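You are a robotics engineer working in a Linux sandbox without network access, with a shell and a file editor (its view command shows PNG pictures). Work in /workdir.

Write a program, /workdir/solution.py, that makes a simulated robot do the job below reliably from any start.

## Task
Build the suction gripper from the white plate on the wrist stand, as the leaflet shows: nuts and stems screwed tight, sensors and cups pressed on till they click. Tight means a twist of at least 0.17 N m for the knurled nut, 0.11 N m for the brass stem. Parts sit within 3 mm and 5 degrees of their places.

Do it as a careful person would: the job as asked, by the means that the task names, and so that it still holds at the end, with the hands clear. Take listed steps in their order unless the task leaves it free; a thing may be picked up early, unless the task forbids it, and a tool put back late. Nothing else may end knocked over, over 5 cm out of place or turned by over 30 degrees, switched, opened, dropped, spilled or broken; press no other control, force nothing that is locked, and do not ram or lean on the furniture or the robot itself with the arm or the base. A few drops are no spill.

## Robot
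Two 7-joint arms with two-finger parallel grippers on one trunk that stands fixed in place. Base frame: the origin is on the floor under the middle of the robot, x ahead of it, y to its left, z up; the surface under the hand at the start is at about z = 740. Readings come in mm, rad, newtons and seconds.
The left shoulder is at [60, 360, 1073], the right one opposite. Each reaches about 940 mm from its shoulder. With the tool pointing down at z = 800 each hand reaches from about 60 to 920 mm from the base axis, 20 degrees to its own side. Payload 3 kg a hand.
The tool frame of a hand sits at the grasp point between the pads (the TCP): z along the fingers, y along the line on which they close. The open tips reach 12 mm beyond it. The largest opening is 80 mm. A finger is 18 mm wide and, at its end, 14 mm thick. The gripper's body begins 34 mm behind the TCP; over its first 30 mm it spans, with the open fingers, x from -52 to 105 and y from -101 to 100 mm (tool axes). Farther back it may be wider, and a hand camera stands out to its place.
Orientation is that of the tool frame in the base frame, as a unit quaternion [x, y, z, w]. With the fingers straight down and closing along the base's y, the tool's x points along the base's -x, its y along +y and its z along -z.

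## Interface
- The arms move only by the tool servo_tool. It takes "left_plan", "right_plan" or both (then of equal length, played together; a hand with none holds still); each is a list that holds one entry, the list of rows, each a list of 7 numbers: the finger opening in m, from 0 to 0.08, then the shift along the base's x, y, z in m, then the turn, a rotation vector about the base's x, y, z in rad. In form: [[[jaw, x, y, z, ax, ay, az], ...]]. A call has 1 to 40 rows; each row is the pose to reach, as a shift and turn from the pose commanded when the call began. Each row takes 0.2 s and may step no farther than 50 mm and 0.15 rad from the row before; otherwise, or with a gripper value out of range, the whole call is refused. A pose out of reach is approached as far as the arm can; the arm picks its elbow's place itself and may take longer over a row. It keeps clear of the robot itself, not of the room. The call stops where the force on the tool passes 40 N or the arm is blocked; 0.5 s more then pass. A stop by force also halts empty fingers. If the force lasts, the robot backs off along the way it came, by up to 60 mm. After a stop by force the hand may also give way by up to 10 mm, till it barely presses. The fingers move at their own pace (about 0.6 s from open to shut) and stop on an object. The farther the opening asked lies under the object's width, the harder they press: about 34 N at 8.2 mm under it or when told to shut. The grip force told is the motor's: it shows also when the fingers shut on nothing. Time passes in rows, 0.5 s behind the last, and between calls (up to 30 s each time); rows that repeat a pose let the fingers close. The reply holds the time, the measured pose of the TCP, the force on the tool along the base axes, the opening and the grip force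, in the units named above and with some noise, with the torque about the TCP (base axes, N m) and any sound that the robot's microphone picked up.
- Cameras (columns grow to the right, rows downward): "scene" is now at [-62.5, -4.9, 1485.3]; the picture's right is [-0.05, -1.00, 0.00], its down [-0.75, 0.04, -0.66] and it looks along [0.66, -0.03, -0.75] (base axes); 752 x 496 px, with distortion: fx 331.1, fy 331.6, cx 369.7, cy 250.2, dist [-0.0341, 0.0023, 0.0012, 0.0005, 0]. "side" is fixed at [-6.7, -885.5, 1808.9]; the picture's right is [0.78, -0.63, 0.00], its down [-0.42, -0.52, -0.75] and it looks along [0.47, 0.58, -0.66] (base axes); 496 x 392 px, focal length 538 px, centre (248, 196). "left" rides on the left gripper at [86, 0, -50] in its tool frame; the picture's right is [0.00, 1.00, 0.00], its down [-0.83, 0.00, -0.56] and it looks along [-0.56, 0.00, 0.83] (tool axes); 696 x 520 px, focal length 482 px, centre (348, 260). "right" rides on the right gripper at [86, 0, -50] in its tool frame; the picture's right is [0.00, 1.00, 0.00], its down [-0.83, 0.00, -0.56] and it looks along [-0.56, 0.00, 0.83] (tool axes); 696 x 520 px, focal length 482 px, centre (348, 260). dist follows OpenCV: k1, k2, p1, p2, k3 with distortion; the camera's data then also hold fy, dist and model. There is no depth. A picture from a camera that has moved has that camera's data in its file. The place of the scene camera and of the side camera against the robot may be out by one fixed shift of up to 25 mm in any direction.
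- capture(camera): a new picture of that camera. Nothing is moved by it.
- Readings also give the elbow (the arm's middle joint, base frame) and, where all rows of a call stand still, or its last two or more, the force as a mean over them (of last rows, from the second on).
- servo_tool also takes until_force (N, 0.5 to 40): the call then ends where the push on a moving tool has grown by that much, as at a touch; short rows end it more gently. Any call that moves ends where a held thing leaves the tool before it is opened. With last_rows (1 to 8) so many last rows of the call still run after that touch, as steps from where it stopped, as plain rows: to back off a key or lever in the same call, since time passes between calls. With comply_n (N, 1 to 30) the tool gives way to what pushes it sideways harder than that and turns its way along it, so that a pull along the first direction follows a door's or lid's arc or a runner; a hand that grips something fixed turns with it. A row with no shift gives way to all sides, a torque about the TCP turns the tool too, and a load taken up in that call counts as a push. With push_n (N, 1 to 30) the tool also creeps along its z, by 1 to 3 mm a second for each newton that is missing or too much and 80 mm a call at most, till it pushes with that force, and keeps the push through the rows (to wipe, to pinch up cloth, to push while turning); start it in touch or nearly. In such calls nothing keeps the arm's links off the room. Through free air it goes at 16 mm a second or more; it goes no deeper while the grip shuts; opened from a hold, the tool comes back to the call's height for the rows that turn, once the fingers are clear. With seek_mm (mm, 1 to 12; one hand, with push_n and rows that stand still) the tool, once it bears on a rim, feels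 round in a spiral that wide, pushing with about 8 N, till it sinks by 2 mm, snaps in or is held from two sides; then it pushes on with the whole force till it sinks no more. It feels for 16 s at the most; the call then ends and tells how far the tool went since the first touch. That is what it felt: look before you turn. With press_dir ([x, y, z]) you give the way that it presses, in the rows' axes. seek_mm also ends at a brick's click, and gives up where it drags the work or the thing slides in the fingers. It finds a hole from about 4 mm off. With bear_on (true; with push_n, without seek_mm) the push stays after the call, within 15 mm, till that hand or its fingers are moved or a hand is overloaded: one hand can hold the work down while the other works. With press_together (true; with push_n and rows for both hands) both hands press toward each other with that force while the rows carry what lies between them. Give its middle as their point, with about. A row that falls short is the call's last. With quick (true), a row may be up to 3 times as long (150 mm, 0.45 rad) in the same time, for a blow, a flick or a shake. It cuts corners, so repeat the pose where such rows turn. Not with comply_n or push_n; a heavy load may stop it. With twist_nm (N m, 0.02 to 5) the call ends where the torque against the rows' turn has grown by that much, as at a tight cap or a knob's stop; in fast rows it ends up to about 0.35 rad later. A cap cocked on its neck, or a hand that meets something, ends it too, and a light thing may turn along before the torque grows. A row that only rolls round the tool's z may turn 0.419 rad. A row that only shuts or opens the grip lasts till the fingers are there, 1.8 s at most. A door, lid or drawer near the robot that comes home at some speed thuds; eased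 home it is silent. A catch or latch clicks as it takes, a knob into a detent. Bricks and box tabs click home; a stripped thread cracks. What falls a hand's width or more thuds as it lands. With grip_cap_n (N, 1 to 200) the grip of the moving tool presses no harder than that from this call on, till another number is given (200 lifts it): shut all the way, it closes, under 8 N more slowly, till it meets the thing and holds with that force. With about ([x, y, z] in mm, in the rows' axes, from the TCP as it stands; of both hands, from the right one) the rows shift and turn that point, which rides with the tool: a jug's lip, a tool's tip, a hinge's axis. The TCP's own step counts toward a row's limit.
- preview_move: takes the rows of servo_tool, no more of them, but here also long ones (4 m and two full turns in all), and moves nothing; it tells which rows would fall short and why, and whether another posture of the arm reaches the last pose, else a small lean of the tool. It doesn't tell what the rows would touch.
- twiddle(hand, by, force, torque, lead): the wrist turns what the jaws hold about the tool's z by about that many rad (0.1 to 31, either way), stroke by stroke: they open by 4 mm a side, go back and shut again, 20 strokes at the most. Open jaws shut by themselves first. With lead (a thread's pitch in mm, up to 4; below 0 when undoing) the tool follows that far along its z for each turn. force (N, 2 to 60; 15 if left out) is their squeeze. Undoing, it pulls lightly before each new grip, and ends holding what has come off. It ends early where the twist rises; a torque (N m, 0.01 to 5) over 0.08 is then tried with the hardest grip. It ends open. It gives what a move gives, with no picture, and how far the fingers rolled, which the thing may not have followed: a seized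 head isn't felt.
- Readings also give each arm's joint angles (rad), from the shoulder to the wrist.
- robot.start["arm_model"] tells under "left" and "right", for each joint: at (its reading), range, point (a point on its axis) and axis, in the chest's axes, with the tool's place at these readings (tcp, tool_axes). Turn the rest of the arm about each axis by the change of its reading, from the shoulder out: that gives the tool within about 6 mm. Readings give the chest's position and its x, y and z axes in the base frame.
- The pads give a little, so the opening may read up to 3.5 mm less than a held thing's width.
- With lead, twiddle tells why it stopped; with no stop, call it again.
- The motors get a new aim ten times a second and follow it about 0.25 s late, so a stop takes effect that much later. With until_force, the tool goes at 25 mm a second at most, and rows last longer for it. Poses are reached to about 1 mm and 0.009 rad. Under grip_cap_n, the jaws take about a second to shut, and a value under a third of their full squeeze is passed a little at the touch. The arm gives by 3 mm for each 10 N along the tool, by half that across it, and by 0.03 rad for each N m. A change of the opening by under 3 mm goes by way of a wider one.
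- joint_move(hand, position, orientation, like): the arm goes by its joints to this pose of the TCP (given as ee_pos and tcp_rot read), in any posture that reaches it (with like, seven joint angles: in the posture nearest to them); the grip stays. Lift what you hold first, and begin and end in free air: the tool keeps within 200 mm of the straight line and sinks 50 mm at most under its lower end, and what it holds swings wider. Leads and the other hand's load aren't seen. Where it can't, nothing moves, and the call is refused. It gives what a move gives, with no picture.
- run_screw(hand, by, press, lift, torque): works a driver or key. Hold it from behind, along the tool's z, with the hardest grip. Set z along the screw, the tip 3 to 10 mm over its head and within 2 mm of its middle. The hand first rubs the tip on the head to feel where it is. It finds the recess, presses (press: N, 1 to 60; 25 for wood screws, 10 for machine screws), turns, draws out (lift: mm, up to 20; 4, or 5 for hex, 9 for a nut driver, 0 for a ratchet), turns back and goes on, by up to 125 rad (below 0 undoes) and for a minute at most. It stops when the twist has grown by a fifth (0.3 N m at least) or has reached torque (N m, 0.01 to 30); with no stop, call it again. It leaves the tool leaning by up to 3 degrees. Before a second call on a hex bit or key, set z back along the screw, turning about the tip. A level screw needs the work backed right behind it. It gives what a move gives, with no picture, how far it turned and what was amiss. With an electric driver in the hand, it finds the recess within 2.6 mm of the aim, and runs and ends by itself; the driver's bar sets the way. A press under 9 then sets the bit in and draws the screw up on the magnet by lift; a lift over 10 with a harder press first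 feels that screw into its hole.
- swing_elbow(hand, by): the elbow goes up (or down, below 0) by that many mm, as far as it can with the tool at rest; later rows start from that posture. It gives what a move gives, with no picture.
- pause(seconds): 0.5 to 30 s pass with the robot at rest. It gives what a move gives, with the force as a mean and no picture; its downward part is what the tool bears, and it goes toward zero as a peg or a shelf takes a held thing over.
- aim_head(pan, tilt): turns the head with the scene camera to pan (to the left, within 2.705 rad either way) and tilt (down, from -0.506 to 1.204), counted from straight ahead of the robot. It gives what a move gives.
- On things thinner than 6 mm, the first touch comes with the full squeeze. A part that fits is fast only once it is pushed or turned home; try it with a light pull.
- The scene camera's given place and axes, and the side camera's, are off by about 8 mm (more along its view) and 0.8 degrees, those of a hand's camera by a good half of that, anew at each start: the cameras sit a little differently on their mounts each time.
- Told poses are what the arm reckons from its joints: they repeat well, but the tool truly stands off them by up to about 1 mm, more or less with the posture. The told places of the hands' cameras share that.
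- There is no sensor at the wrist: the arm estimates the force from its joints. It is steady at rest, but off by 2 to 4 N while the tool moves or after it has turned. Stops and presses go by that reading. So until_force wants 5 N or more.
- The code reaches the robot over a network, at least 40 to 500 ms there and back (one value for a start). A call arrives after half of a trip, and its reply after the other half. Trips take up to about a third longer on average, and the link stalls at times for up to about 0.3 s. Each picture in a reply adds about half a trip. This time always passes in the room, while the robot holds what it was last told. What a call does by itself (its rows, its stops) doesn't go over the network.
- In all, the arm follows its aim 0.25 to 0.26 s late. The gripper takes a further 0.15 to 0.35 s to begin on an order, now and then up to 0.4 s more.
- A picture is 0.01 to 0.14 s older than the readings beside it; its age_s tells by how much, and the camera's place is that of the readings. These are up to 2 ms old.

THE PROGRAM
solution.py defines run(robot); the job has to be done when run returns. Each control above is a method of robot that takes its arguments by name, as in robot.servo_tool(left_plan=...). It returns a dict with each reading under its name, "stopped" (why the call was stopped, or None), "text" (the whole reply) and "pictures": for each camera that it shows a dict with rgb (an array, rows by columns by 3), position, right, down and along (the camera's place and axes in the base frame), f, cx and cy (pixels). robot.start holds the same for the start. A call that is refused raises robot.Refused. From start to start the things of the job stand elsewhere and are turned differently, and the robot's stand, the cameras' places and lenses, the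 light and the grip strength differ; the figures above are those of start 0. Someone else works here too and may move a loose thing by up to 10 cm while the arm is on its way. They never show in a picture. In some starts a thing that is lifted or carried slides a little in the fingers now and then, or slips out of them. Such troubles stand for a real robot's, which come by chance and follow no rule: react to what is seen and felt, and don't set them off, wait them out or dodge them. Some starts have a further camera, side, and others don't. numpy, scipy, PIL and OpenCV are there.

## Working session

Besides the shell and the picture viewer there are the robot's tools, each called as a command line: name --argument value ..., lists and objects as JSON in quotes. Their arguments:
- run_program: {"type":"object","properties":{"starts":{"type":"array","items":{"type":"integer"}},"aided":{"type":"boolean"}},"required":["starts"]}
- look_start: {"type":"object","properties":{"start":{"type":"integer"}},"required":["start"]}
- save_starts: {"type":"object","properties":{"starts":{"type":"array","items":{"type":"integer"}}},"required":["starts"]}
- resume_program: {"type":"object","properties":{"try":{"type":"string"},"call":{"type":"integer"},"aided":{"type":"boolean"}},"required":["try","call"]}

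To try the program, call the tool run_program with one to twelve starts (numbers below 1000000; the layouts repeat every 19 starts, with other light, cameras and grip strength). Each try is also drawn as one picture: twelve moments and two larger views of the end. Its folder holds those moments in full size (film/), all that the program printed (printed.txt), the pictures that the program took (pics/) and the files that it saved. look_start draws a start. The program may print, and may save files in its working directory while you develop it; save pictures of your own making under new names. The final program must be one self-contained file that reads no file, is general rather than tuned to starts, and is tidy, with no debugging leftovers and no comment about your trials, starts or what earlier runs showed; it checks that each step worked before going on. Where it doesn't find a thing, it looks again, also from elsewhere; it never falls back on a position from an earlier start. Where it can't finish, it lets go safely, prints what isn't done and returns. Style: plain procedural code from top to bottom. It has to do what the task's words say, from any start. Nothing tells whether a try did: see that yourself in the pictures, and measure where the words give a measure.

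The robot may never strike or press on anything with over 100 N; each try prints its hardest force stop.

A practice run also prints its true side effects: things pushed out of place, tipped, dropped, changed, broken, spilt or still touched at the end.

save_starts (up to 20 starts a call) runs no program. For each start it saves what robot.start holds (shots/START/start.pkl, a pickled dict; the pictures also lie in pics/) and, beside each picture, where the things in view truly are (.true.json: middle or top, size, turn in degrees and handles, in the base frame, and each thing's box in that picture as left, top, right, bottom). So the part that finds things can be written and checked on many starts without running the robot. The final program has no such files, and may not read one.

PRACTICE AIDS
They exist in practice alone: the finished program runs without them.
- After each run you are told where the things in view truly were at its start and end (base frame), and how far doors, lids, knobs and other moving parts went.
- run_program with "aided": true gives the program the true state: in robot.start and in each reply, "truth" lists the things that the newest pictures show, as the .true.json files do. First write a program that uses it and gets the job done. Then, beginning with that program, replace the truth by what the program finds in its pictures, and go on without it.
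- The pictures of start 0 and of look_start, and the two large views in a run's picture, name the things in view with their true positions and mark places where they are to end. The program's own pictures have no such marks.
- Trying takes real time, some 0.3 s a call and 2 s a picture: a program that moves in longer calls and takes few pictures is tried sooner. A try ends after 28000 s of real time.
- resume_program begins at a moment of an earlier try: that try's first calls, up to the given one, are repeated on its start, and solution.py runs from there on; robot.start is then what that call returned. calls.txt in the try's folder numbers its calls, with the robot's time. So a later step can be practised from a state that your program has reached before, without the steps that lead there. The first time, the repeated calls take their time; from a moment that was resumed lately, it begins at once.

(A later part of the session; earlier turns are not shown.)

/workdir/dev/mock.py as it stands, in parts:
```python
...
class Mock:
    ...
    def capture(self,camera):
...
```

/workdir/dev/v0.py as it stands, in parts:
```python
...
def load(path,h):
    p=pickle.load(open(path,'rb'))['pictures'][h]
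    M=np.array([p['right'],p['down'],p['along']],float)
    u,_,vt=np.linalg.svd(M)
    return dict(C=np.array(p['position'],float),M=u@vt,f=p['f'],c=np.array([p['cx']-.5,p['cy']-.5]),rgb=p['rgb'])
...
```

```bash
cd /workdir; cat dev/src/7_fitting.py
```

```text
# ---------------------------------------------------------------------------------------------------------------------
# Fitting the parts
# ---------------------------------------------------------------------------------------------------------------------

def choose_hand(seat):
    """The hand for a seat, and its pose with the part home."""
    kind, options = seat["kind"], []
    points = obstacles(cell["things"] if kind in SEATS else [], seat["p"])
    points = points[points[:, 2] > seat["p"][2] + GRIP_HEIGHT[kind] - 13]
    for hand in SIDE:
        detour = 0 if ways_to_hold(filter(upright, loose(kind)), [hand], True) else 8
        for quarter in range(-6, 7, 1 if kind in SEATS else 2):
            pose = np.append(placed(seat, UP * GRIP_HEIGHT[kind]), [heading(seat) + quarter * np.pi / 2, 0])
            gap = clearance(pose, opening_for(kind), points)
            if gap > 3 or kind == "nut":
                options.append((2 * strain(hand, pose) + abs(winding(hand, pose)) + detour + 2 * (hand != cell["hand"])
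                                + (0 if kind == "nut" else 100 / min(gap, 12)), hand, pose))
    for cost, hand, pose in sorted(options, key=lambda option: option[0]):
        if cost < np.inf:
            work_with(hand)
            if can_reach(hand, *path_over(pose_of(hand), pose, cell["things"])):
                return hand, pose
    raise Setback(f"no hand reaches the place of the {kind}")


def look_at_seat(hand, pose, kind):
    cell["jaw"][hand] = opening_for(kind)
    return look_closely(hand, pose, above=0 if kind in SEATS else 40)


def measure_seat(views, kind, offset):
    """The part as it is to sit, by what the views show of the stand, the plate or the stem that takes it."""
    if kind == "cup":
        stem = part_on(seat_of("stem", offset), views)
        if not stem:
            raise Setback("the stem for the cup is not to be seen")
        stem = dict(stem, p=np.append(stem["p"][:2], TABLE + HOME["stem"]), R=turned(heading(stem)))
        stem, share = fit(views, stem, features_of(stem), [2, 2, 0.2, 0, 0, 0.1], (1.5, 1))
        seat = make(kind, placed(stem, (HOME[kind] - HOME["stem"]) * UP), seat_of(kind)["R"])
    elif kind in SEATS:
        plate, fitted = the("plate"), [thing for thing in things_of(*SEATS) if thing["fitted"]]
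        holes = [rim for rim in HOLES["plate"]
                 if all(span(placed(plate, rim.mean(axis=0)) - thing["p"]) > 20 for thing in fitted)]
        plate = fit(views, plate, coloured("plate") + [(holes, "dark")], [2, 2, 0.5, 0, 0, 0.01], (4, 2, 1))[0]
        seat = make(kind, placed(plate, [offset, 0, HOME[kind] - HOME["plate"]]), plate["R"])
        trace("  plate", brief(seat))  # DEV
        seat, share = fit(views, seat, SEAT_MARKS[kind], [1, 1, 0.2, 0, 0, 0], (2, 1, 0.7))
    else:
        stand, share = fit(views, the("stand"), features_of(the("stand")), [3, 3, 0, 0, 0, 0.002], (4, 2, 1))
        seat = make(kind, placed(stand, UP * HOME[kind]), stand["R"])
    if share < 0.2:
        raise Setback(f"the place of the {kind} is not to be seen")
    trace("SEAT", brief(seat), round(share, 2))  # DEV
    return seat


def part_on(seat, views):
    """The part that the views show on this seat, or None."""
    kind, found = seat["kind"], []
    for lift in np.arange(0, MEETS[kind] + 1, 3.5):
        for yaw in (0, 0.35, 0.7) if kind == "stem" else (0,):
            guess = dict(make(kind, seat["p"] + lift * UP, turned(heading(seat) + yaw)), fitted=True)
            lean = 0.02 if kind in SEATS else 0.005
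            part, share = fit(views, guess, features_of(guess), [2, 2, 2, lean, lean, 0.2], (3, 1.5, 1))
            found.append(dict(part, score=share if kind in HOLES else (2 * likeness(views, part) + share) / 3))
    part = max(found, key=lambda thing: thing["score"])
    trace("ON SEAT", brief(part), "off", part["p"] - seat["p"])  # DEV
    return part if part["score"] > 0.42 else None


def height_over(hand, seat):
    return carried_by(tool_of(hand), cell["load"])["p"][2] - seat["p"][2]


def squared(pose, seat):
    return np.append(pose[:3], [pose[3] + wrapped(heading(seat) - pose[3], np.pi / 2), 0])


def bring_over(hand, pose, seat):
    """Brings the load from the front to just over its seat."""
    kind = seat["kind"]
    pose = squared(pose, seat)
    if kind in SEATS:
        in_front = np.array([pose[0] - 150, pose[1], pose_of(hand)[2], *pose[3:]])
        move(hand, *route(pose_of(hand), in_front, WIDTH[kind], cell["things"], cell["load"])[:2])
    travel(hand, raised(pose, MEETS[kind] + 22), pace=20)
    if not check_load(hand):
        raise Setback(f"the {kind} has slid in the fingers")
    pose[:3] += seat["p"] - carried_by(tool_at(pose), cell["load"])["p"]
    move(hand, raised(pose, MEETS[kind] + 4), pace=15)


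def insert(hand, seat):
    """Lowers the load till it has entered its seat, feeling for the way in if need be."""
    kind = seat["kind"]
    move(hand, raised(pose_of(hand), -1.5 - height_over(hand, seat)), pace=4 if kind in HOLES else 2.5, until_force=8)
    trace("TOUCH", kind, carried_by(tool_of(hand), cell["load"])["p"] - seat["p"])  # DEV
    for search in ({}, {"seek_mm": 4}):
        if height_over(hand, seat) > ENTERED[kind]:
            send(hand, np.zeros((6, 6)), push_n=8, **search)
            trace("PUSHED", kind, search, carried_by(tool_of(hand), cell["load"])["p"] - seat["p"])  # DEV
    if height_over(hand, seat) > ENTERED[kind]:
        note_part(None)
        raise Setback(f"the {kind} does not go in")
    note_part(dict(carried_by(tool_of(hand), cell["load"]), fitted=True))


def note_part(part):
    """Keeps the part that is on the present seat, or None."""
    cell["things"] = others(cell["part"]) + ([part] if part else [])
    cell["part"] = part


def press_home(hand, seat):
    """Presses the load down, harder each time, till it clicks; if nothing was heard, it has to stand a light pull."""
    for force in (12, 17, 23, 30):
        if not clicked():
            move(hand, raised(pose_of(hand), -MEETS[seat["kind"]] - force / 2), pace=1.2, until_force=force)
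            trace("PRESS", force, carried_by(tool_of(hand), cell["load"])["p"] - seat["p"], cell["heard"])  # DEV
    if not clicked():
        move(hand, raised(pose_of(hand), 6), pace=1.2, until_force=6)
        if not cell["reply"]["stopped"] or height_over(hand, seat) > 2:
            raise Setback(f"the {seat['kind']} did not click")


def clicked():
    return "snap" in cell["heard"] or "click" in cell["heard"]


def room_to_roll(hand):
    """How far the hand can turn clockwise and back, with a margin."""
    return np.abs(cell["reply"][f"{hand} joints allow a turn about the tool's z of"]) - 0.2


def spin(hand, angle):
    """Turns what the fingers hold clockwise; returns how far the hand went."""
    room = room_to_roll(hand)[0]
    roll(hand, min(angle, room), twist_nm=1.5)
    return room - room_to_roll(hand)[0]


def wrench(hand, kind):
    """Turns the part with a hard grip till it stands still and its edges prise the fingers apart.

    Returns the twist that it bore then, which is what the reading drops by on letting go; None if it kept turning.
    """
    set_jaw(hand, 0, grip_cap_n=32)
    openings = [reading(hand, "opening")]
    while len(openings) < 10 and openings[-1] < min(openings) + 0.6:
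        spin(hand, 0.15)
        openings.append(reading(hand, "opening"))
    twist = reading(hand, "ft_torque")[2]
    set_jaw(hand, WIDTH[kind] + 9)
    trace("WRENCH", kind, np.array(openings), round(twist - reading(hand, "ft_torque")[2], 2))  # DEV
    return twist - reading(hand, "ft_torque")[2] if openings[-1] >= min(openings) + 0.6 else None


def screw_tight(hand, seat):
    """Runs the load down its thread with a light grip, stroke by stroke, and then tightens it."""
    kind = seat["kind"]
    turns = spin(hand, 3.5) / (2 * np.pi)
    let_go(hand, WIDTH[kind] + 9, 4)
    for _ in range(int(TURNS[kind]) + 8):
        roll(hand, -room_to_roll(hand)[1])
        height = GRIP_HEIGHT[kind] + 1 + max(TURNS[kind] - turns, 0)
        move(hand, np.append(seat["p"] + height * UP, [pose_of(hand)[3], 0]))
        while turns > TURNS[kind] and room_to_roll(hand)[0] > 1.4:
            twist = wrench(hand, kind)
            if twist is None:
                break
            if twist > TIGHT[kind] + 0.06:
                return
        set_jaw(hand, 0, grip_cap_n=8)
        turns += spin(hand, 7) / (2 * np.pi)
        set_jaw(hand, WIDTH[kind] + 9)
    raise Setback(f"the {kind} does not get tight")


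def fit_part(kind, offset):
    """Puts one part in its place, makes it fast and checks how it sits; one that is there already is gripped anew."""
    make_room()
    if cell["part"]:
        hand, pose, seat = cell["seat"]
        cell["jaw"][hand] = opening_for(kind)
        grasp = np.append(placed(cell["part"], UP * GRIP_HEIGHT[kind]), pose[3:])
        grasp[2] = max(grasp[2], pose[2])
        travel(hand, raised(grasp, 50))
        move(hand, grasp, until_force=12)
        cell["load"] = held_by(tool_of(hand), cell["part"])
        set_jaw(hand, 0, grip_cap_n=8 if kind in TIGHT else 200)
    else:
        hand, pose = choose_hand(seat_of(kind, offset))
        seat = measure_seat(look_at_seat(hand, pose, kind), kind, offset)
        fetch(hand, kind)
        cell["seat"], cell["heard"] = (hand, pose, seat), ""
        bring_over(hand, pose, seat)
    insert(hand, seat)
    if kind in TIGHT:
        screw_tight(hand, seat)
    elif kind in SEATS:
        press_home(hand, seat)
    else:
        move(hand, squared(pose_of(hand), seat))
    let_go(hand, opening_for(kind))
    part = part_on(seat, look_at_seat(hand, pose, kind))
    if not part or span((part["p"] - seat["p"])[:2]) > 3 or part["p"][2] > seat["p"][2] + 2.8 \
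            or tilt_of(part) > np.radians(5):
        raise Setback(f"the {kind} does not sit right")
    note_part(dict(part, p=np.append(part["p"][:2], TABLE + HOME[kind]), R=turned(heading(part))))
    cell["part"] = cell["seat"] = None


def clear_hand():
    """After a setback: sets down what the hand carries, or lets go of what sits on the stand, and draws back."""
    hand = cell["hand"]
    if cell["load"] and not cell["part"]:
        move(hand, backed(pose_of(hand), 50), pace=15, until_force=25)
        set_down(hand)
    elif pose_of(hand)[2] < HIGH_UP:
        let_go(hand, cell["jaw"][hand])


def recover():
    """Frees the hand and looks whether the part that it was fitting has stayed on its seat."""
    clear_hand()
    if cell["seat"]:
        hand, pose, seat = cell["seat"]
        note_part(part_on(seat, look_at_seat(hand, pose, seat["kind"])))
        cell["seat"] = cell["part"] and cell["seat"]


def run(robot):
    start = robot.start
    cell.update(robot=robot, reply=start, arms=start["arm_model"], things=[], tint={}, heard="", hand="left",
                load=None, seat=None, part=None, inspected=(None, None, None), jaw={hand: 80.0 for hand in SIDE},
                mount={hand: np.zeros(6) for hand in SIDE}, offsets={hand: [] for hand in SIDE})
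    cell["aim"] = {hand: tool_of(hand) for hand in SIDE}
    steps, setbacks = STEPS, 0
    steps = dev_start(steps)  # DEV
    while steps and setbacks < 14:
        try:
            if setbacks:
                recover()
            if setbacks or not cell["things"]:
                survey()
            dev_step(steps)  # DEV
            fit_part(*steps[0])
            steps, setbacks = steps[1:], 0
        except (Setback, robot.Refused) as setback:
            print(f"Setback with the {steps[0][0]}: {setback}")
            dev_setback(setback)  # DEV
            setbacks += 1
    try:
        if steps:
            clear_hand()
        park(cell["hand"])
    except (Setback, robot.Refused) as setback:
        print(f"The hand could not be drawn clear: {setback}")
    if steps:
        print("Not done:", ", ".join(f"{kind} at {offset} mm" for kind, offset in steps))
    else:
        print("The suction gripper is built.")
```

```bash
cd /workdir/runs/036_start128; head -5 calls.txt; awk 'NR>=380 && NR<=500' calls.txt | cut -c1-260
```

```text
1 2.9 s servo_tool
2 5.8 s servo_tool
3 6.0 s capture
4 8.0 s servo_tool
5 8.2 s capture
380 942.3 s capture
381 944.8 s servo_tool
382 945.0 s capture
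383 947.0 s servo_tool
384 947.3 s capture
385 949.3 s servo_tool
386 949.6 s capture
387 953.4 s servo_tool
388 955.7 s servo_tool
389 956.0 s capture
390 958.0 s servo_tool
391 958.3 s capture
392 960.2 s servo_tool
393 960.5 s capture
394 962.8 s servo_tool
395 963.1 s capture
396 965.1 s servo_tool
397 965.4 s capture
398 967.6 s servo_tool
399 967.8 s capture
400 982.1 s servo_tool
401 986.9 s servo_tool
402 989.5 s servo_tool
403 994.3 s servo_tool
404 996.9 s servo_tool
405 999.0 s servo_tool
406 1001.4 s servo_tool
407 1008.5 s servo_tool
408 1009.9 s servo_tool
409 1011.2 s servo_tool
410 1013.4 s servo_tool
411 1014.4 s servo_tool
412 1017.6 s servo_tool
413 1018.5 s servo_tool
414 1021.7 s servo_tool
415 1027.3 s servo_tool
416 1027.6 s preview_move
417 1029.1 s preview_move
418 1034.2 s servo_tool
419 1038.3 s joint_move
420 1043.6 s servo_tool
421 1043.9 s capture
422 1045.8 s servo_tool
423 1046.0 s capture
424 1047.2 s servo_tool
425 1050.4 s servo_tool
426 1055.6 s servo_tool
427 1056.7 s joint_move
428 1059.1 s servo_tool
429 1059.3 s capture
430 1061.4 s servo_tool
431 1061.7 s capture
432 1063.8 s servo_tool
433 1064.0 s capture
434 1066.5 s servo_tool
435 1066.8 s capture
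436 1068.8 s servo_tool
437 1069.0 s capture
438 1071.3 s servo_tool
439 1071.6 s capture
440 1075.4 s servo_tool
441 1077.9 s servo_tool
442 1078.2 s capture
443 1080.9 s servo_tool
444 1081.2 s capture
445 1083.8 s servo_tool
446 1084.1 s capture
447 1086.6 s servo_tool
448 1086.8 s capture
449 1089.0 s servo_tool
450 1089.2 s capture
451 1091.9 s servo_tool
452 1092.2 s capture
453 1104.7 s servo_tool
454 1105.0 s capture
455 1107.3 s servo_tool
456 1107.6 s capture
457 1110.0 s servo_tool
458 1110.2 s capture
459 1113.0 s servo_tool
460 1113.2 s capture
461 1115.5 s servo_tool
462 1115.8 s capture
463 1118.3 s servo_tool
464 1118.5 s capture
465 1123.6 s joint_move
466 1127.6 s servo_tool
467 1130.6 s servo_tool
468 1130.9 s capture
469 1133.4 s servo_tool
470 1133.7 s capture
471 1136.1 s servo_tool
472 1136.3 s capture
473 1139.0 s servo_tool
474 1139.3 s capture
475 1141.8 s servo_tool
476 1142.0 s capture
477 1144.6 s servo_tool
478 1144.9 s capture
479 1166.2 s preview_move
480 1167.1 s preview_move
481 1171.2 s servo_tool
482 1172.8 s joint_move
483 1173.1 s preview_move
484 1177.2 s servo_tool
485 1177.4 s capture
486 1177.9 s preview_move
487 1179.7 s servo_tool
488 1179.9 s capture
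489 1180.9 s preview_move
490 1182.0 s preview_move
491 1183.1 s servo_tool
492 1185.5 s servo_tool
493 1187.4 s servo_tool
494 1189.4 s servo_tool
495 1192.8 s servo_tool
496 1193.0 s capture
497 1194.3 s servo_tool
498 1196.3 s servo_tool
499 1197.6 s servo_tool
500 1200.8 s servo_tool
```

```bash
cd /workdir/runs/036_start128; ls pics | grep png | awk 'NR>=90 && NR<=175' | tr '\n' ' '; cat /workdir/dev/build.py /workdir/dev/devhooks.py /workdir/dev/x_plate.py /workdir/dev/x_stop.py /workdir/dev/tr.sh /workdir/dev/ev.sh
```

```text
1271_left.png 1273_left.png 1275_left.png 1277_left.png 127_right.png 1280_left.png 1282_left.png 1286_left.png 1289_left.png 1291_left.png 1293_left.png 1295_left.png 1297_left.png 1299_left.png 1301_left.png 1304_right.png 1306_right.png 1308_right.png 1310_right.png 1312_right.png 1314_right.png 1316_right.png 1318_right.png 1320_right.png 1322_right.png 1324_right.png 1326_right.png 1328_right.png 1330_right.png 1333_left.png 1335_left.png 1337_left.png 1339_left.png 1341_left.png 1343_left.png 1346_left.png 1348_left.png 1353_left.png 1355_left.png 1357_left.png 1359_left.png 1361_left.png 1363_left.png 1365_left.png 1367_left.png 136_right.png 1371_right.png 1373_right.png 1375_right.png 1377_right.png 1379_right.png 1381_right.png 1383_right.png 1385_right.png 1387_right.png 1389_right.png 1391_right.png 1393_right.png 1395_right.png 1397_right.png 1400_left.png 1402_left.png 1404_left.png 1406_left.png 1408_left.png 1410_left.png 1416_left.png 1418_left.png 1422_left.png 1424_left.png 1426_left.png 1428_left.png 1430_left.png 1432_left.png 1434_left.png 1436_left.png 1439_right.png 1441_right.png 1443_right.png 1445_right.png 1447_right.png 1449_right.png 1451_right.png 1453_right.png 1455_right.png 1457_right.png """python build.py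 final | dev [max_setbacks] [state.pkl] [extra.py]"""
import glob,sys,base64,zlib
src=''.join(open(f).read() for f in sorted(glob.glob('/workdir/dev/src/[0-9]*.py')))
if sys.argv[1]=='final':
    src=''.join(l for l in src.splitlines(True) if not l.rstrip().endswith('# DEV'))
else:
    state=base64.b64encode(zlib.compress(open(sys.argv[3],'rb').read())).decode() if len(sys.argv)>3 and sys.argv[3]!='-' else ''
    src+=f'\nMAX_SETBACKS={sys.argv[2] if len(sys.argv)>2 else 99}\nSTATE={state!r}\n'+open('/workdir/dev/devhooks.py').read()
    if len(sys.argv)>4: src+=open(sys.argv[4]).read()
compile(src,'s','exec'); open('/workdir/solution.py','w').write(src); print(len(src.splitlines()),'lines')


# DEV hooks
import sys, pickle, time, traceback, base64, zlib
np.set_printoptions(precision=2, suppress=True, linewidth=300)
DEV = {"n": 0, "calls": 0, "setbacks": 0, "max_setbacks": MAX_SETBACKS}
def trace(*a):
    line = " ".join(str(v) for v in (f"[{DEV['calls']} {cell.get('reply', {}).get('time', 0):.0f}s p{DEV['n']}]",) + a)
    with open("trace.txt", "a") as f: f.write(line + "\n")
def brief(t):
    return f"{t['kind']}({t['p'][0]:.1f},{t['p'][1]:.1f},{t['p'][2]:.1f} y{np.degrees(heading(t)):.1f} t{np.degrees(tilt_of(t)):.0f} s{t.get('score', 0):.2f})"
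def extra():
    return [l.replace("the force on the tool changed by as much as was asked", "touch").split("; the commanded")[0][:200] for l in cell["reply"]["text"].split("\n") if not l.startswith(("left_", "right_", "left joints", "right joints", "chest", "head", "time", "stops so far"))] or ""
class Spy:
    def __init__(self, robot): self.r = robot; self.start = robot.start; self.Refused = robot.Refused
    def __getattr__(self, name):
        def call(**kw):
            DEV["calls"] += 1
            reply = getattr(self.r, name)(**kw)
            if name == "capture":
                DEV["n"] += 1
                DEV["truth"] = reply.get("truth")
            return reply
        return call
_make_view = make_view
def make_view(hand, picture):
    if "robot" in cell:
        ok, jpg = cv2.imencode(".png", picture["rgb"][..., ::-1])
        pickle.dump({"hand": hand, "picture": dict(picture, rgb=None), "png": jpg, "truth": DEV.get("truth"), "tool": tool_of(hand),
                     "cell": {k: cell[k] for k in ("things", "mount", "tint", "load", "part")}}, open(f"v{DEV['n']:03d}.pkl", "wb"))
    return _make_view(hand, picture)
def dev_start(steps):
    cell["robot"] = Spy(cell["robot"])
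    if STATE:
        state = pickle.loads(zlib.decompress(base64.b64decode(STATE)))
        steps = state.pop("steps"); DEV.update(state.pop("dev")); cell.update(state)
    return steps
def dev_step(steps):
    trace("STEP", steps[0], "cpu", round(time.process_time()))
    state = {k: v for k, v in cell.items() if k not in ("robot", "reply")}
    pickle.dump(dict(state, steps=steps, dev={"calls": DEV["calls"], "n": DEV["n"]}), open(f"state{DEV['calls']}.pkl", "wb"))
def dev_setback(setback):
    trace("SETBACK", setback, "@", ">".join(f.name for f in traceback.extract_tb(setback.__traceback__)))
    DEV["setbacks"] += 1
    if DEV["setbacks"] > DEV["max_setbacks"]: raise RuntimeError("dev stop")
_run = run
def run(robot):
    if STATE: robot.start["arm_model"] = None
    try: _run(robot)
    except RuntimeError as e:
        if str(e) != "dev stop": raise
    print("time", cell["reply"]["time"], "calls", DEV["calls"], "pictures", DEV["n"], "setbacks", DEV["setbacks"])
# practice drops: the jaws are opened for a moment during a carry
DROPS = {}
_send = send
def send(hand, rows, **options):
    load = cell["load"]
    if load and not options and len(rows) >= 4 and DEV.get("drops", 0) < 9 and RNG.random() < DROPS.get(load["kind"], 0) * min(len(rows), 12) / 8:
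        DEV["drops"] = DEV.get("drops", 0) + 1
        DROPS[load["kind"]] *= 0.7
        k = int(RNG.integers(max(len(rows) - DEV.get("late", 99), 0), len(rows) - 1)); rows = list(rows[:k + 4])
        plan = as_plan(hand, rows)
        for row in plan[f"{hand}_plan"][0][k:]: row[0] = min(float(reading(hand, "opening")) + 12, 80) / 1000
        cell["reply"] = cell["robot"].servo_tool(**plan)
        cell["aim"][hand] = tool_of(hand)
        trace("PRACTICE DROP", load["kind"], k, len(rows), tool_of(hand)["p"], ">".join(f.name for f in traceback.extract_stack()[-5:-1]))
        return _send(hand, np.zeros((1, 6)))
    return _send(hand, rows, **options)
_dev_start = dev_start
def dev_start(steps):
    global RNG
    RNG = np.random.default_rng(int(cell["robot"].start["pictures"]["scene"]["rgb"].sum()) if "scene" in (cell["robot"].start.get("pictures") or {}) else 1)
    steps = _dev_start(steps)
    for t in cell["things"]: t.setdefault("moves", 0)
    return steps
_dev_setback = dev_setback
def dev_setback(setback):
    DEV["last"] = DEV.get("last", []) + [str(setback)]
    _dev_setback(setback)
    if "slipped" not in str(setback) and DEV["last"][-3:] == [str(setback)] * 3: raise RuntimeError("dev stop")
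_dev_step = dev_step
def dev_step(steps):
    _dev_step(steps)
    if steps[0][0] == "plate": raise RuntimeError("dev stop")
_bring_over = bring_over
LEFT = {"spacer": 5, "plate": 0}
def bring_over(hand, pose, seat):
    kind = seat["kind"]
    if LEFT.get(kind):
        LEFT[kind] -= 1; DROPS[kind] = 9
    try: _bring_over(hand, pose, seat)
    finally: DROPS[kind] = 0
DEV["late"] = 7
_dev_step = dev_step
def dev_step(steps):
    _dev_step(steps)
    if steps[0][0] == "nut": raise RuntimeError("dev stop")
# tr.sh run from to : compact trace between call numbers
awk -v a=$2 -v b=$3 '/^\[/{n=substr($1,2)+0; if(n>=a&&n<=b)print}' /workdir/runs/$1/trace.txt | grep -v -e 'every row is in reach' -e AWKWARD ${4:+-e "$4"} | sed -e 's/  */ /g; s/array//g; s/the force on the tool changed by as much as was asked/touch/; s/; the commanded.*//; s/ {} / /; s/\[ /[/g; s/ \]/]/g; s/send right/R/; s/send left/L/' | cut -c1-${W:-210}
# ev.sh run from to : events only
W=${W:-150} bash tr.sh $1 $2 $3 | grep "GRASP\|NUDGE\|LAY\|PUT\|DRAW\|SETBACK\|PRACTICE\|STEP\|GONE\|EXTRA" | sed 's/ load .*opening/ open/; s/run>fit_part>//; s/\([0-9][0-9][0-9]\)\.[0-9]*/\1/g; s/ [0-9]*s p/ p/'
```

View /workdir/runs/036_start128/film/04_744s.png

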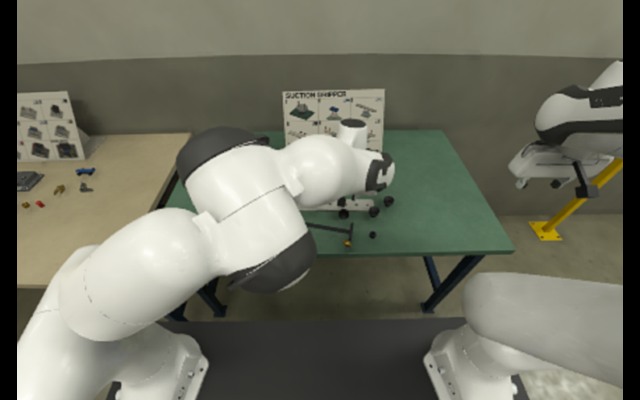

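View /workdir/runs/036_start128/film/05_1166s.png

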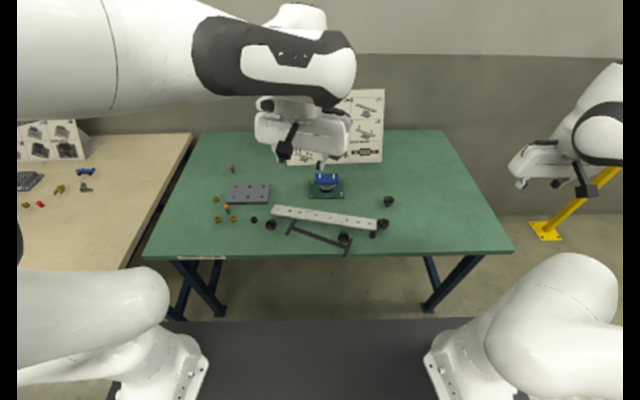

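```bash
cd /workdir/runs/036_start128; ls pics | grep png | sort -n | awk -F_ '$1>=360 && $1<=470' | tr '\n' ' '; python - <<'E'
import cv2,glob,numpy as np,json
def f(n): return glob.glob(f'pics/{n:03d}_*.png')[0]
ns=sorted(int(p.split('/')[1].split('_')[0]) for p in glob.glob('pics/*.png'))
for n in ns:
    if 360<=n<=470:
        j=json.load(open(f(n).replace('.png','.json')))
        print(n,f(n)[-9:],j.get('position'), j.get('time'))
E
```

```text
366_left.png 377_left.png 379_left.png 388_left.png 397_left.png 399_left.png 408_left.png 418_right.png 420_right.png 424_right.png 426_right.png 428_right.png 430_right.png 432_right.png 434_right.png 437_left.png 439_left.png 441_left.png 443_left.png 445_left.png 447_left.png 366 _left.png [460.9, -85.2, 844.9] None
377 _left.png [496.6, 270.5, 914.2] None
379 _left.png [476.9, 304.9, 855.1] None
388 _left.png [410.7, 308.5, 834.9] None
397 _left.png [411.1, 245.6, 915.1] None
399 _left.png [372.4, 255.3, 854.7] None
408 _left.png [446.1, 275.8, 834.4] None
418 right.png [480.7, -217.4, 925.4] None
420 right.png [440.3, -217.7, 865.5] None
424 right.png [371.5, -421.0, 1167.8] None
426 right.png [521.4, -420.4, 1167.4] None
428 right.png [676.0, -420.5, 1167.4] None
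430 right.png [666.2, -150.7, 1167.1] None
432 right.png [521.0, -150.8, 1167.5] None
434 right.png [371.4, -150.7, 1167.3] None
437 _left.png [371.8, 420.3, 1167.1] None
439 _left.png [521.6, 420.1, 1167.1] None
441 _left.png [676.8, 420.3, 1167.5] None
443 _left.png [666.6, 150.1, 1166.7] None
445 _left.png [521.9, 150.7, 1167.3] None
447 _left.png [371.2, 150.7, 1166.8] None
```

```bash
cd /workdir/runs/036_start128; python - <<'E'
import cv2,glob,numpy as np,json
def f(n): return glob.glob(f'pics/{n:03d}_*.png')[0]
ns=sorted(int(p.split('/')[1].split('_')[0]) for p in glob.glob('pics/*.png'))
for n in ns:
    if 447<=n<=510:
        j=json.load(open(f(n).replace('.png','.json')))
        print(n,f(n)[-9:],j.get('position'))
E
```

```text
447 _left.png [371.2, 150.7, 1166.8]
471 _left.png [475.0, -102.8, 918.5]
473 _left.png [435.0, -99.1, 858.8]
479 _left.png [371.1, 419.8, 1166.7]
481 _left.png [521.1, 420.8, 1167.1]
483 _left.png [676.0, 420.9, 1166.6]
485 _left.png [666.3, 150.6, 1166.4]
487 _left.png [521.1, 150.4, 1167.3]
489 _left.png [371.7, 151.1, 1166.9]
492 right.png [370.7, -420.2, 1166.7]
494 right.png [520.6, -421.2, 1167.3]
496 right.png [675.7, -421.3, 1167.8]
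498 right.png [665.7, -151.0, 1167.9]
501 right.png [521.4, -151.5, 1167.9]
503 right.png [371.6, -149.8, 1167.2]
505 right.png [404.4, -618.4, 1168.1]
507 right.png [695.5, -653.9, 1168.1]
509 right.png [776.7, -402.4, 1167.3]
```

```bash
cd /workdir/runs/036_start128; python - <<'E'
import cv2,glob,numpy as np,json
def f(n): return cv2.imread(glob.glob(f'pics/{n:03d}_*.png')[0])
im=np.vstack([np.hstack([f(447),f(434)]),np.hstack([f(489),f(503)])])
cv2.imwrite('/tmp/ba.png',im)
E
```

```text
(no output)
```

View /tmp/ba.png

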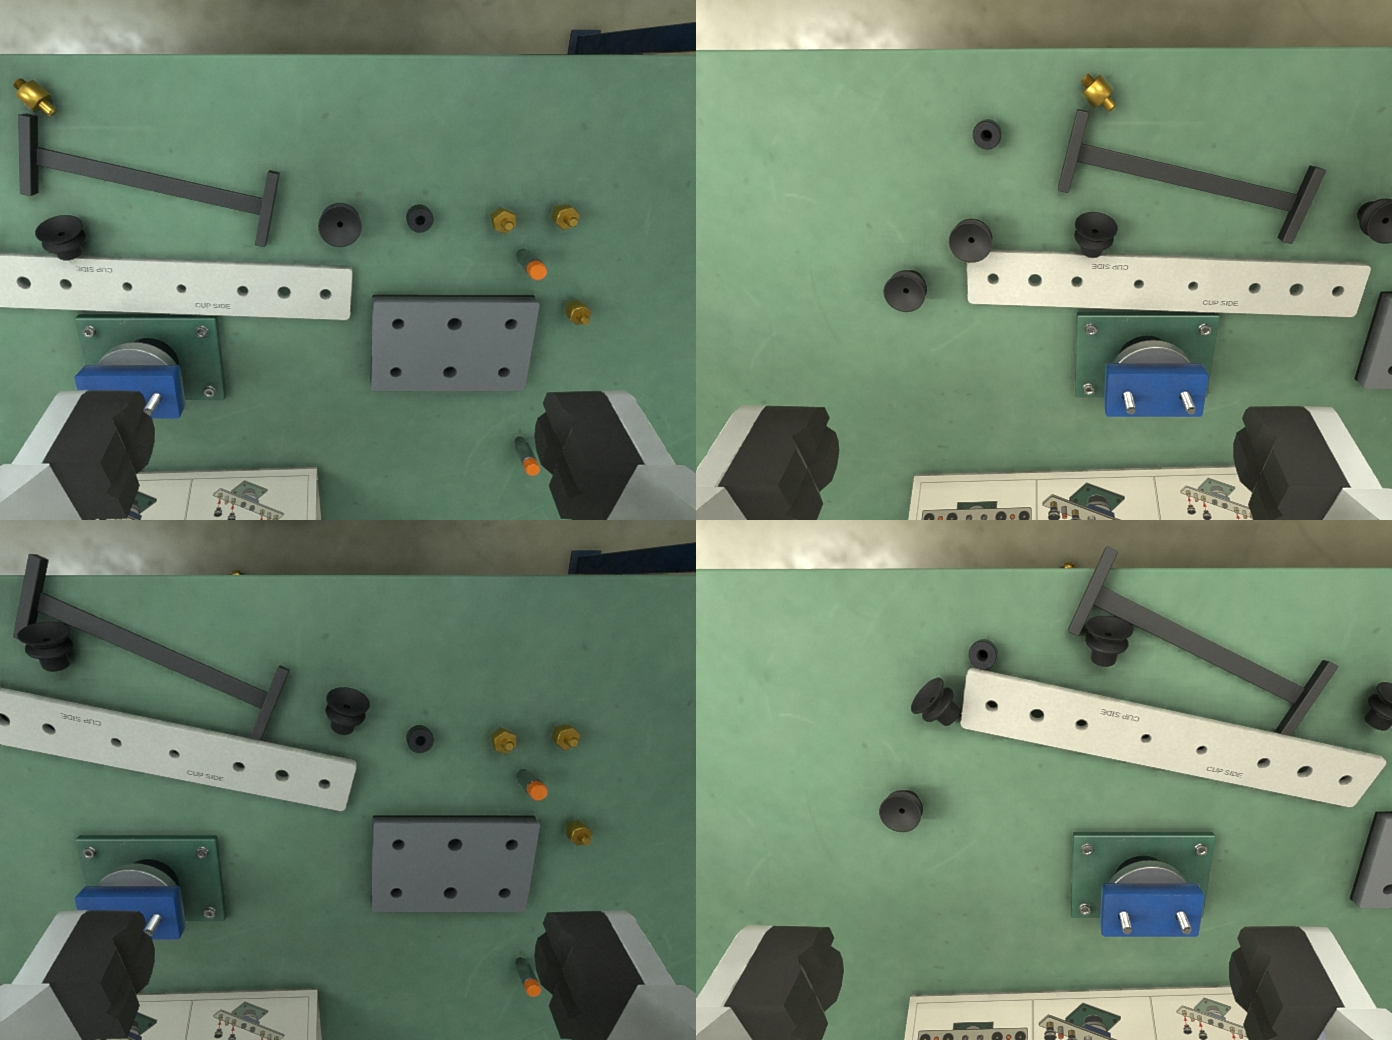

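```bash
cd /workdir; cp -r dev/src /tmp/src_036; cat > solution.py <<'E'
def run(robot):
    print(robot.start["text"][:900])
    robot.capture(camera="scene")
E
```

```text
(no output)
```

resume_program --try "036_start128" --call 406

```text
start 128: the program ran to its end; ended at 1002 s after 1 calls; force stops 0; side effects: vg plate is still touched; picture: runs/037_start128/film.png
truly, at the start (base frame, mm): spacer block middle [744.0, -454.0, 749.0], turned 147.0 degrees; white tool plate middle [476.0, -25.0, 756.0], turned -103.0 degrees; knurled nut middle [519.0, 230.0, 747.0], turned -98.0 degrees; knurled nut middle [579.0, 143.0, 747.0], turned -82.0 degrees; brass stem middle [502.0, 344.0, 757.0], turned 110.0 degrees; brass stem middle [599.0, 373.0, 757.0], turned 172.0 degrees; brass stem middle [583.0, 69.0, 757.0], turned 60.0 degrees; brass stem middle [506.0, 289.0, 757.0], turned -49.0 degrees; part sensor middle [545.0, 317.0, 762.0], turned -175.0 degrees; part sensor middle [770.0, 345.0, 762.0], turned 56.0 degrees; suction cup middle [686.0, -249.0, 755.0], turned -35.0 degrees; suction cup middle [576.0, -280.0, 755.0], turned -71.0 degrees; suction cup middle [716.0, -152.0, 755.0], turned 35.0 degrees; suction cup middle [623.0, -199.0, 755.0], turned 79.0 degrees; stem holder middle [640.0, 255.0, 748.0], turned -90.0 degrees; plate rest middle [476.0, -25.0, 746.0], turned -103.0 degrees
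truly, at the end (base frame, mm): spacer block middle [661.0, -50.0, 799.0], turned -90.0 degrees; white tool plate middle [578.0, -35.0, 744.0], turned -92.0 degrees; knurled nut middle [508.0, 216.0, 747.0], turned -134.0 degrees; knurled nut middle [437.0, -199.0, 747.0], turned -104.0 degrees; brass stem middle [502.0, 344.0, 757.0], turned 110.0 degrees; brass stem middle [599.0, 373.0, 757.0], turned 172.0 degrees; brass stem middle [404.0, -107.0, 749.0], turned -46.0 degrees; brass stem middle [506.0, 289.0, 757.0], turned -49.0 degrees; part sensor middle [545.0, 317.0, 762.0], turned -175.0 degrees; part sensor middle [770.0, 345.0, 762.0], turned 56.0 degrees; suction cup middle [526.0, -216.0, 755.0], turned -35.0 degrees; suction cup middle [576.0, -280.0, 755.0], turned -71.0 degrees; suction cup middle [527.0, -107.0, 756.0], turned 60.0 degrees; suction cup middle [508.0, 144.0, 755.0], turned 79.0 degrees; plate rest middle [476.0, -25.0, 746.0], turned -103.0 degrees; stem holder middle [640.0, 255.0, 748.0], turned -90.0 degrees
time: 1001.4
left_ee_pos: [583.1, 98.9, 753.8]
left_tcp_rot: [0.721, 0.693, 0.001, 0.001]
left_wrist_force: [-0.8, -0.6, 0.2]
left_mean force: [-0.99, 0.31, 0.45]
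left_ft_torque: [0.12, -0.03, -0.05]
left_opening: 56.0
left_grasp_force: 18.1
left_joint angles: [-0.592, 1.239, 1.115, 1.936, -1.389, 1.04, -0.393]
left_elbow: [359.1, 471.8, 1142.1]
right_ee_pos: [573.0, -160.9, 754.6]
right_tcp_rot: [-0.693, 0.721, 0.001, 0.001]
right_wrist_force: [-0.1, -0.9, -0.3]
right_mean force: [-0.02, -0.08, 0.04]
right_ft_torque: [0.27, 0.06, -0.09]
right_opening: 55.9
right_grasp_force: 18.2
right_joint angles: [0.56, 0.604, -0.164, 2.168, 0.255, 0.387, -1.346]
right_elbow: [276.0, -239.9, 1287.0]
right joints allow a turn about the tool's z of: [4.014, -3.142]
chest position: [0.0, 0.0, 1073.0]
chest axes: [[1.0, 0.0, 0.0], [0.0, 1.0, 0.0], [0.0, 0.0, 1.0]]
head pan, tilt: [-0.009, 0.843]
```

resume_program --try "036_start128" --call 407

```text
start 128: the program ran to its end; ended at 1009 s after 1 calls; force stops 0; side effects: vg stem2 on the floor; vg plate is still touched; picture: runs/038_start128/film.png
truly, at the start (base frame, mm): spacer block middle [744.0, -454.0, 749.0], turned 147.0 degrees; white tool plate middle [476.0, -25.0, 756.0], turned -103.0 degrees; knurled nut middle [519.0, 230.0, 747.0], turned -98.0 degrees; knurled nut middle [579.0, 143.0, 747.0], turned -82.0 degrees; brass stem middle [502.0, 344.0, 757.0], turned 110.0 degrees; brass stem middle [599.0, 373.0, 757.0], turned 172.0 degrees; brass stem middle [583.0, 69.0, 757.0], turned 60.0 degrees; brass stem middle [506.0, 289.0, 757.0], turned -49.0 degrees; part sensor middle [545.0, 317.0, 762.0], turned -175.0 degrees; part sensor middle [770.0, 345.0, 762.0], turned 56.0 degrees; suction cup middle [686.0, -249.0, 755.0], turned -35.0 degrees; suction cup middle [576.0, -280.0, 755.0], turned -71.0 degrees; suction cup middle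 [716.0, -152.0, 755.0], turned 35.0 degrees; suction cup middle [623.0, -199.0, 755.0], turned 79.0 degrees; stem holder middle [640.0, 255.0, 748.0], turned -90.0 degrees; plate rest middle [476.0, -25.0, 746.0], turned -103.0 degrees
truly, at the end (base frame, mm): spacer block middle [661.0, -50.0, 799.0], turned -90.0 degrees; white tool plate middle [476.0, -25.0, 773.0], turned -103.0 degrees; knurled nut middle [508.0, 216.0, 747.0], turned -134.0 degrees; knurled nut middle [437.0, -199.0, 747.0], turned -104.0 degrees; brass stem middle [502.0, 344.0, 757.0], turned 110.0 degrees; brass stem middle [599.0, 373.0, 757.0], turned 172.0 degrees; brass stem middle [506.0, 289.0, 757.0], turned -49.0 degrees; part sensor middle [545.0, 317.0, 762.0], turned -175.0 degrees; part sensor middle [770.0, 345.0, 762.0], turned 56.0 degrees; suction cup middle [467.0, -224.0, 758.0], turned -21.0 degrees; suction cup middle [428.0, -95.0, 758.0], turned 77.0 degrees; suction cup middle [485.0, 148.0, 757.0], turned 79.0 degrees; plate rest middle [435.0, -15.0, 746.0], turned -114.0 degrees; stem holder middle [640.0, 255.0, 748.0], turned -90.0 degrees; leaflet middle [914.0, -90.0, 873.0], turned -88.0 degrees
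time: 1008.5
left_ee_pos: [507.4, 105.7, 784.1]
left_tcp_rot: [0.784, 0.621, -0.002, 0.0]
left_wrist_force: [2.5, -0.3, 8.2]
left_ft_torque: [0.12, 0.45, 0.08]
left_opening: 56.1
left_grasp_force: 18.8
left_joint angles: [-0.726, 1.138, 1.194, 2.204, -1.401, 1.025, -0.456]
left_elbow: [335.1, 502.0, 1177.9]
right_ee_pos: [448.2, -147.7, 780.7]
right_tcp_rot: [-0.62, 0.784, 0.002, -0.002]
right_wrist_force: [2.7, 0.2, 1.5]
right_ft_torque: [-0.07, 0.1, -0.04]
right_opening: 56.0
right_grasp_force: 18.7
right_joint angles: [0.761, 0.36, -0.202, 2.55, 0.302, 0.253, -1.061]
right_elbow: [206.9, -243.2, 1340.1]
left joints allow a turn about the tool's z of: [3.142, -4.014]
right joints allow a turn about the tool's z of: [3.665, -3.665]
chest position: [-0.1, 0.0, 1073.0]
chest axes: [[1.0, 0.0, 0.0001], [0.0, 1.0, 0.0], [-0.0001, 0.0, 1.0]]
head pan, tilt: [-0.009, 0.843]
heard: thud
```

```bash
cd /workdir; cp /tmp/final_036.py solution.py; cat dev/src/3_finding.py
```

```text
# ---------------------------------------------------------------------------------------------------------------------
# Finding the things
# ---------------------------------------------------------------------------------------------------------------------

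# Charts are level maps of the bench, with x along their columns and y along their rows.
CHART_CORNER, CHART_SIZE, CHART_STEP = np.array([250.0, -800.0]), (450, 800), 2.0


def on_chart(points):
    return (np.asarray(points)[..., :2] - CHART_CORNER) / CHART_STEP


def chart(views, colour, z):
    """A colour at the height z, as the mean over the views that show each place."""
    total, count = np.zeros((2, *CHART_SIZE[::-1]), np.float32)
    for view in views:
        lens = np.array([[view["f"], 0, view["centre"][0]], [0, view["f"], view["centre"][1]], [0, 0, 1]])
        level = np.column_stack([np.eye(3, 2) * CHART_STEP, np.append(CHART_CORNER, z) - view["eye"]])
        image = layer(view, colour)
        for tally, source in ((total, image), (count, np.ones_like(image))):
            tally += cv2.warpPerspective(source, lens @ view["axes"] @ level, CHART_SIZE,
                                         flags=cv2.INTER_LINEAR | cv2.WARP_INVERSE_MAP)
    return total / np.maximum(count, 1)


def footprint(thing, pieces):
    mask = np.zeros(CHART_SIZE[::-1], np.uint8)
    for piece in pieces:
        corners = np.round(on_chart(placed(thing, piece)) * 8).astype(np.int32)
        cv2.fillConvexPoly(mask, cv2.convexHull(corners), 1, shift=3)
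    return mask


def find_bench(views):
    green = cv2.erode((chart(views, "green", TABLE) > 0.6).astype(np.uint8), np.ones((5, 5)))
    patches = cv2.findContours(green, cv2.RETR_EXTERNAL, cv2.CHAIN_APPROX_SIMPLE)[0]
    if not patches:
        raise Setback("the bench is not to be seen")
    return cv2.fillConvexPoly(np.zeros_like(green), cv2.convexHull(max(patches, key=cv2.contourArea)), 1)


def matches(image, pieces, hidden, yaw):
    """For each place on a chart, the colour inside the pieces' footprint less that around it, where not hidden."""
    centre, half = np.array(CHART_SIZE) // 2, int(span(np.vstack(pieces)[:, :2]).max() / CHART_STEP) + 8
    model = make("model", [*(CHART_CORNER + centre * CHART_STEP), 0], turned(yaw))
    window = np.s_[centre[1] - half:centre[1] + half + 1, centre[0] - half:centre[0] + half + 1]
    inside = footprint(model, pieces)[window]
    around = grown(inside, 5) > footprint(model, pieces + hidden)[window]
    return cv2.filter2D(image, -1, inside / inside.sum() - around / around.sum(), borderType=cv2.BORDER_CONSTANT)


def features_of(thing):
    """The outlines by which a thing is placed finely."""
    kind = thing["kind"]
    if kind == "stand":
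        return [([lathe((40, FLANGE_TOP - 0.5))], "rgb"), (SHAPES[kind][3:], "rgb"), (SHAPES[kind][:3], "rgb"),
                (SCREWS, "grey")]
    open_holes = kind == "plate" or kind == "spacer" and not thing["fitted"]
    edges = (HOLES[kind], "dark") if open_holes else (shown(kind, thing["fitted"]), "rgb")
    return coloured(kind, tilt_of(thing), thing["fitted"]) + [edges]


def find_large(views, kind, support=TABLE):
    """The best match for a large thing, or None. Of the leaflet, only the strip at its front edge is charted truly."""
    pieces, colour = coloured(kind)[0]
    pieces, hidden = ([slab(420, 50, 0) + [0, 71.5, 0]], pieces) if kind == "leaflet" else (pieces, [])
    image = chart(views, colour, support + pieces[0][:, 2].max()) * cell["bench"]
    for other in things_of("plate", "holder", "stand") if kind != "spacer" else []:
        image *= 1 - footprint(other, SHAPES[other["kind"]])
    yaws = np.radians(np.arange(0, 180, 3))
    peaks = [cv2.minMaxLoc(matches(image, pieces, hidden, yaw)) for yaw in (yaws[:1] if kind == "stand" else yaws)]
    best = np.argmax([peak[1] for peak in peaks])
    _, score, _, (column, row) = peaks[best]
    if score < 0.45:
        return None
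    if kind == "stand":
        image = cv2.getRectSubPix(chart(views, "grey", support + 13), (101, 101), (column, row))
        best = np.argmax([matches(image, SCREWS, [], yaw)[48:53, 48:53].max() for yaw in yaws])
    thing = make(kind, [*(CHART_CORNER + np.array([column, row]) * CHART_STEP), support], turned(yaws[best]))
    return dict(fit(views, thing, features_of(thing), [10, 10, 0, 0, 0, 0.1], (8, 4, 3))[0], score=score)


def as_it_lies(views, thing):
    """The spacer or plate as it was thought to lie or, if that matches clearly better, leaning, raised or on edge."""
    features = features_of(thing)
    thing, share = fit(views, thing, features, [8, 8, 1, 0.003, 0.003, 0.1], (8, 4, 1.5, 1))
    fits = [(thing, share + 0.15)]
    for angle in (0, np.pi / 2) if thing["kind"] == "spacer" else (0,):
        axes = thing["R"] @ Rotation.from_rotvec([angle, 0, 0]).as_matrix()
        guess = dict(thing, p=middle(thing) - axes[:, 2] * height_of(thing["kind"]) / 2, R=axes)
        guess = fit(views, guess, features[:1], [15, 15, 15, 0.2, 0.2, 0.1], (20, 12, 8, 5))[0]
        guess, share = fit(views, guess, features, [3, 3, 3, 0.1, 0.1, 0.1], (3, 1.5, 1))
        fits.append((guess, share + 0.12 * (0.12 < tilt_of(guess) < 0.4)))
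    trace("  lies", *[(brief(thing), round(share, 2)) for thing, share in fits])  # DEV
    return max(fits, key=lambda pair: pair[1])[0]


def solve_mount(views, plate):
    """The camera's true seat on the hand, from views of the plate; also the error that is left, in pixels."""
    holes = np.array([rim.mean(axis=0) for rim in HOLES["plate"]])
    sightings = []
    for view in views:
        rough = fit([view], plate, coloured("plate"), [10, 10, 5, 0.01, 0.01, 0.03], (18, 10, 4))[0]
        dark = (view["light"] < 0.6 * np.median(view["light"][silhouette(view, rough, SHAPES["plate"]) > 0]))
        _, _, stats, blobs = cv2.connectedComponentsWithStats(dark.astype(np.uint8))
        for hole, rim in zip(holes, HOLES["plate"]):
            place = placed(rough, hole)
            spots = on_level(view, blobs, place[2])
            areas = stats[:, 4] / pixels_per_mm(view, place) ** 2
            spots = spots[(span(spots - place) < 16) & (areas > 35) & (areas < 260)]
            if len(spots) == 1 and in_sight(view, project(view, spots[0] + 1.3 * (rim - hole))).all():
                seen, share = fit([view], dict(rough, p=rough["p"] + spots[0] - place), [([rim], "dark")],
                                  [3, 3, 0, 0, 0, 0], (1.5, 1))
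                if share > 0.6:
                    sightings.append((view, hole, project(view, placed(seen, hole))))
    if len({id(view) for view, _, _ in sightings}) < len(views) or len(sightings) < 3 * len(views):
        return np.zeros(6), np.inf

    def errors(guess):
        shifted = make("plate", plate["p"] + [*guess[6:8], 0], turned(heading(plate) + guess[8]))
        return np.concatenate([project(mounted(view, guess[:6]), placed(shifted, hole)) - pixel
                               for view, hole, pixel in sightings] + [guess[:3] / 15, guess[3:6] / 0.02])

    result = least_squares(errors, np.zeros(9), x_scale=[1, 1, 1, 0.005, 0.005, 0.005, 1, 1, 0.005], loss="soft_l1")
    return result.x[:6], np.sqrt(np.mean(result.fun[:-6] ** 2))


def supports(place):
    """The heights of what a part could rest on at this place."""
    heights = [TABLE]
    for thing in things_of("stand", "holder", "plate", "spacer"):
        piece = SHAPES[thing["kind"]][0]
        if (abs((place - thing["p"]) @ thing["R"])[:2] < piece.max(axis=0)[:2]).all():
            heights.append(thing["p"][2] + piece[:, 2].max())
    return heights


def settled(views, thing, reaches, give=0.0, lean=0.0):
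    """A small part fitted to the views as it rests, with its score; give and lean: the slack of height and tilt."""
    turning = 0.3 if thing["kind"] == "stem" or abs(thing["R"][2, 2]) < 0.9 else 0
    thing, share = fit(views, thing, features_of(thing), [5, 5, give, lean, lean, turning], reaches)
    return dict(thing, score=(2 * likeness(views, thing) + share) / 3 - 0.05 * (tilt_of(thing) > 0.5))


def explain(views, view, pixel, kinds):
    """The small part that best accounts for a patch of colour, or None."""
    levels = {level for z in (0, 25, 50, 75, 100) for level in supports(on_level(view, pixel, TABLE + z))}
    guesses = []
    for kind in kinds:
        centre = np.vstack(coloured(kind)[0][0]).mean(axis=0)
        for (tilt, foot), level in ((rest, level) for rest in RESTS[kind] for level in levels):
            for yaw in np.arange(0, 6.28, np.pi / 12) if np.sin(tilt) > 0.1 else (0, 0.5) if kind == "stem" else (0,):
                lift = turned(yaw, tilt) @ centre
                guess = make(kind, on_level(view, pixel, level + foot + lift[2]) - lift, turned(yaw, tilt))
                if level in supports(middle(guess)):
                    guesses.append((likeness(views, guess), guess))
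    guesses.sort(key=lambda pair: -pair[0])
    fitted = [settled(views, guess, (4, 2, 1.5)) for score, guess in guesses[:12]
              if score > max(0.25, guesses[0][0] - 0.15)]
    return max((thing for thing in fitted if thing["score"] > 0.4), key=lambda thing: thing["score"], default=None)


def patches(view, colour, thickest):
    """A pixel of each patch of this colour on the bench that no known thing explains: its middle or thickest spot."""
    scale = pixels_per_mm(view, on_level(view, view["centre"], TABLE))
    mask = cv2.morphologyEx((layer(view, colour) > 0.5).astype(np.uint8), cv2.MORPH_CLOSE,
                            np.ones((int(2 * scale) | 1,) * 2))
    for thing in cell["things"]:
        kind = thing["kind"]
        if COLOUR.get(kind) == colour or kind == "stand" and colour == "black":
            pieces = SHAPES[kind][1:2] if kind == "stand" else SHAPES[kind]
            mask &= 1 - grown(silhouette(view, thing, pieces), scale)[:len(mask)]
    mask = grown(1 - grown(1 - mask, 2.5 * scale), 2.5 * scale)
    count, labels, stats, centres = cv2.connectedComponentsWithStats(mask)
    depth = cv2.distanceTransform(mask, cv2.DIST_L2, 5)
    for label in range(1, count):
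        pixel = np.array(cv2.minMaxLoc(depth * (labels == label))[3]) if thickest else centres[label]
        place = on_level(view, pixel, TABLE + 15)
        if stats[label, 4] > (200 if colour == "black" else 70) * pixels_per_mm(view, place) ** 2 \
                and sample(cell["bench"], on_chart(place[None]))[0]:
            yield pixel


def find_small(views):
    """Adds the small parts that the views show and that are not known yet; later rounds tell touching ones apart."""
    for thickest in (False, True, True):
        colours = sorted({COLOUR[kind] for kind in missing() if kind in SEATS})
        spots = [(view, colour, pixel) for view, colour in product(views, colours)
                 for pixel in patches(view, colour, thickest)]
        for view, colour, pixel in sorted(spots, key=lambda spot: span(spot[2] - spot[0]["centre"] + [0, 80])):
            kinds = [kind for kind in SEATS if COLOUR[kind] == colour]
            known = things_of("leaflet", *kinds)
            if not any(within(hull(view, placed(thing, np.vstack(SHAPES[thing["kind"]])))[1], pixel[None])
                       for thing in known):
                wanted = [kind for kind in kinds if len(things_of(kind)) - len(loose(kind)) < len(SEATS[kind])]
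                part = explain(views, view, pixel, wanted)
                if part and all(span(middle(part) - middle(thing)) > 14 for thing in known):
                    cell["things"].append(part)
```

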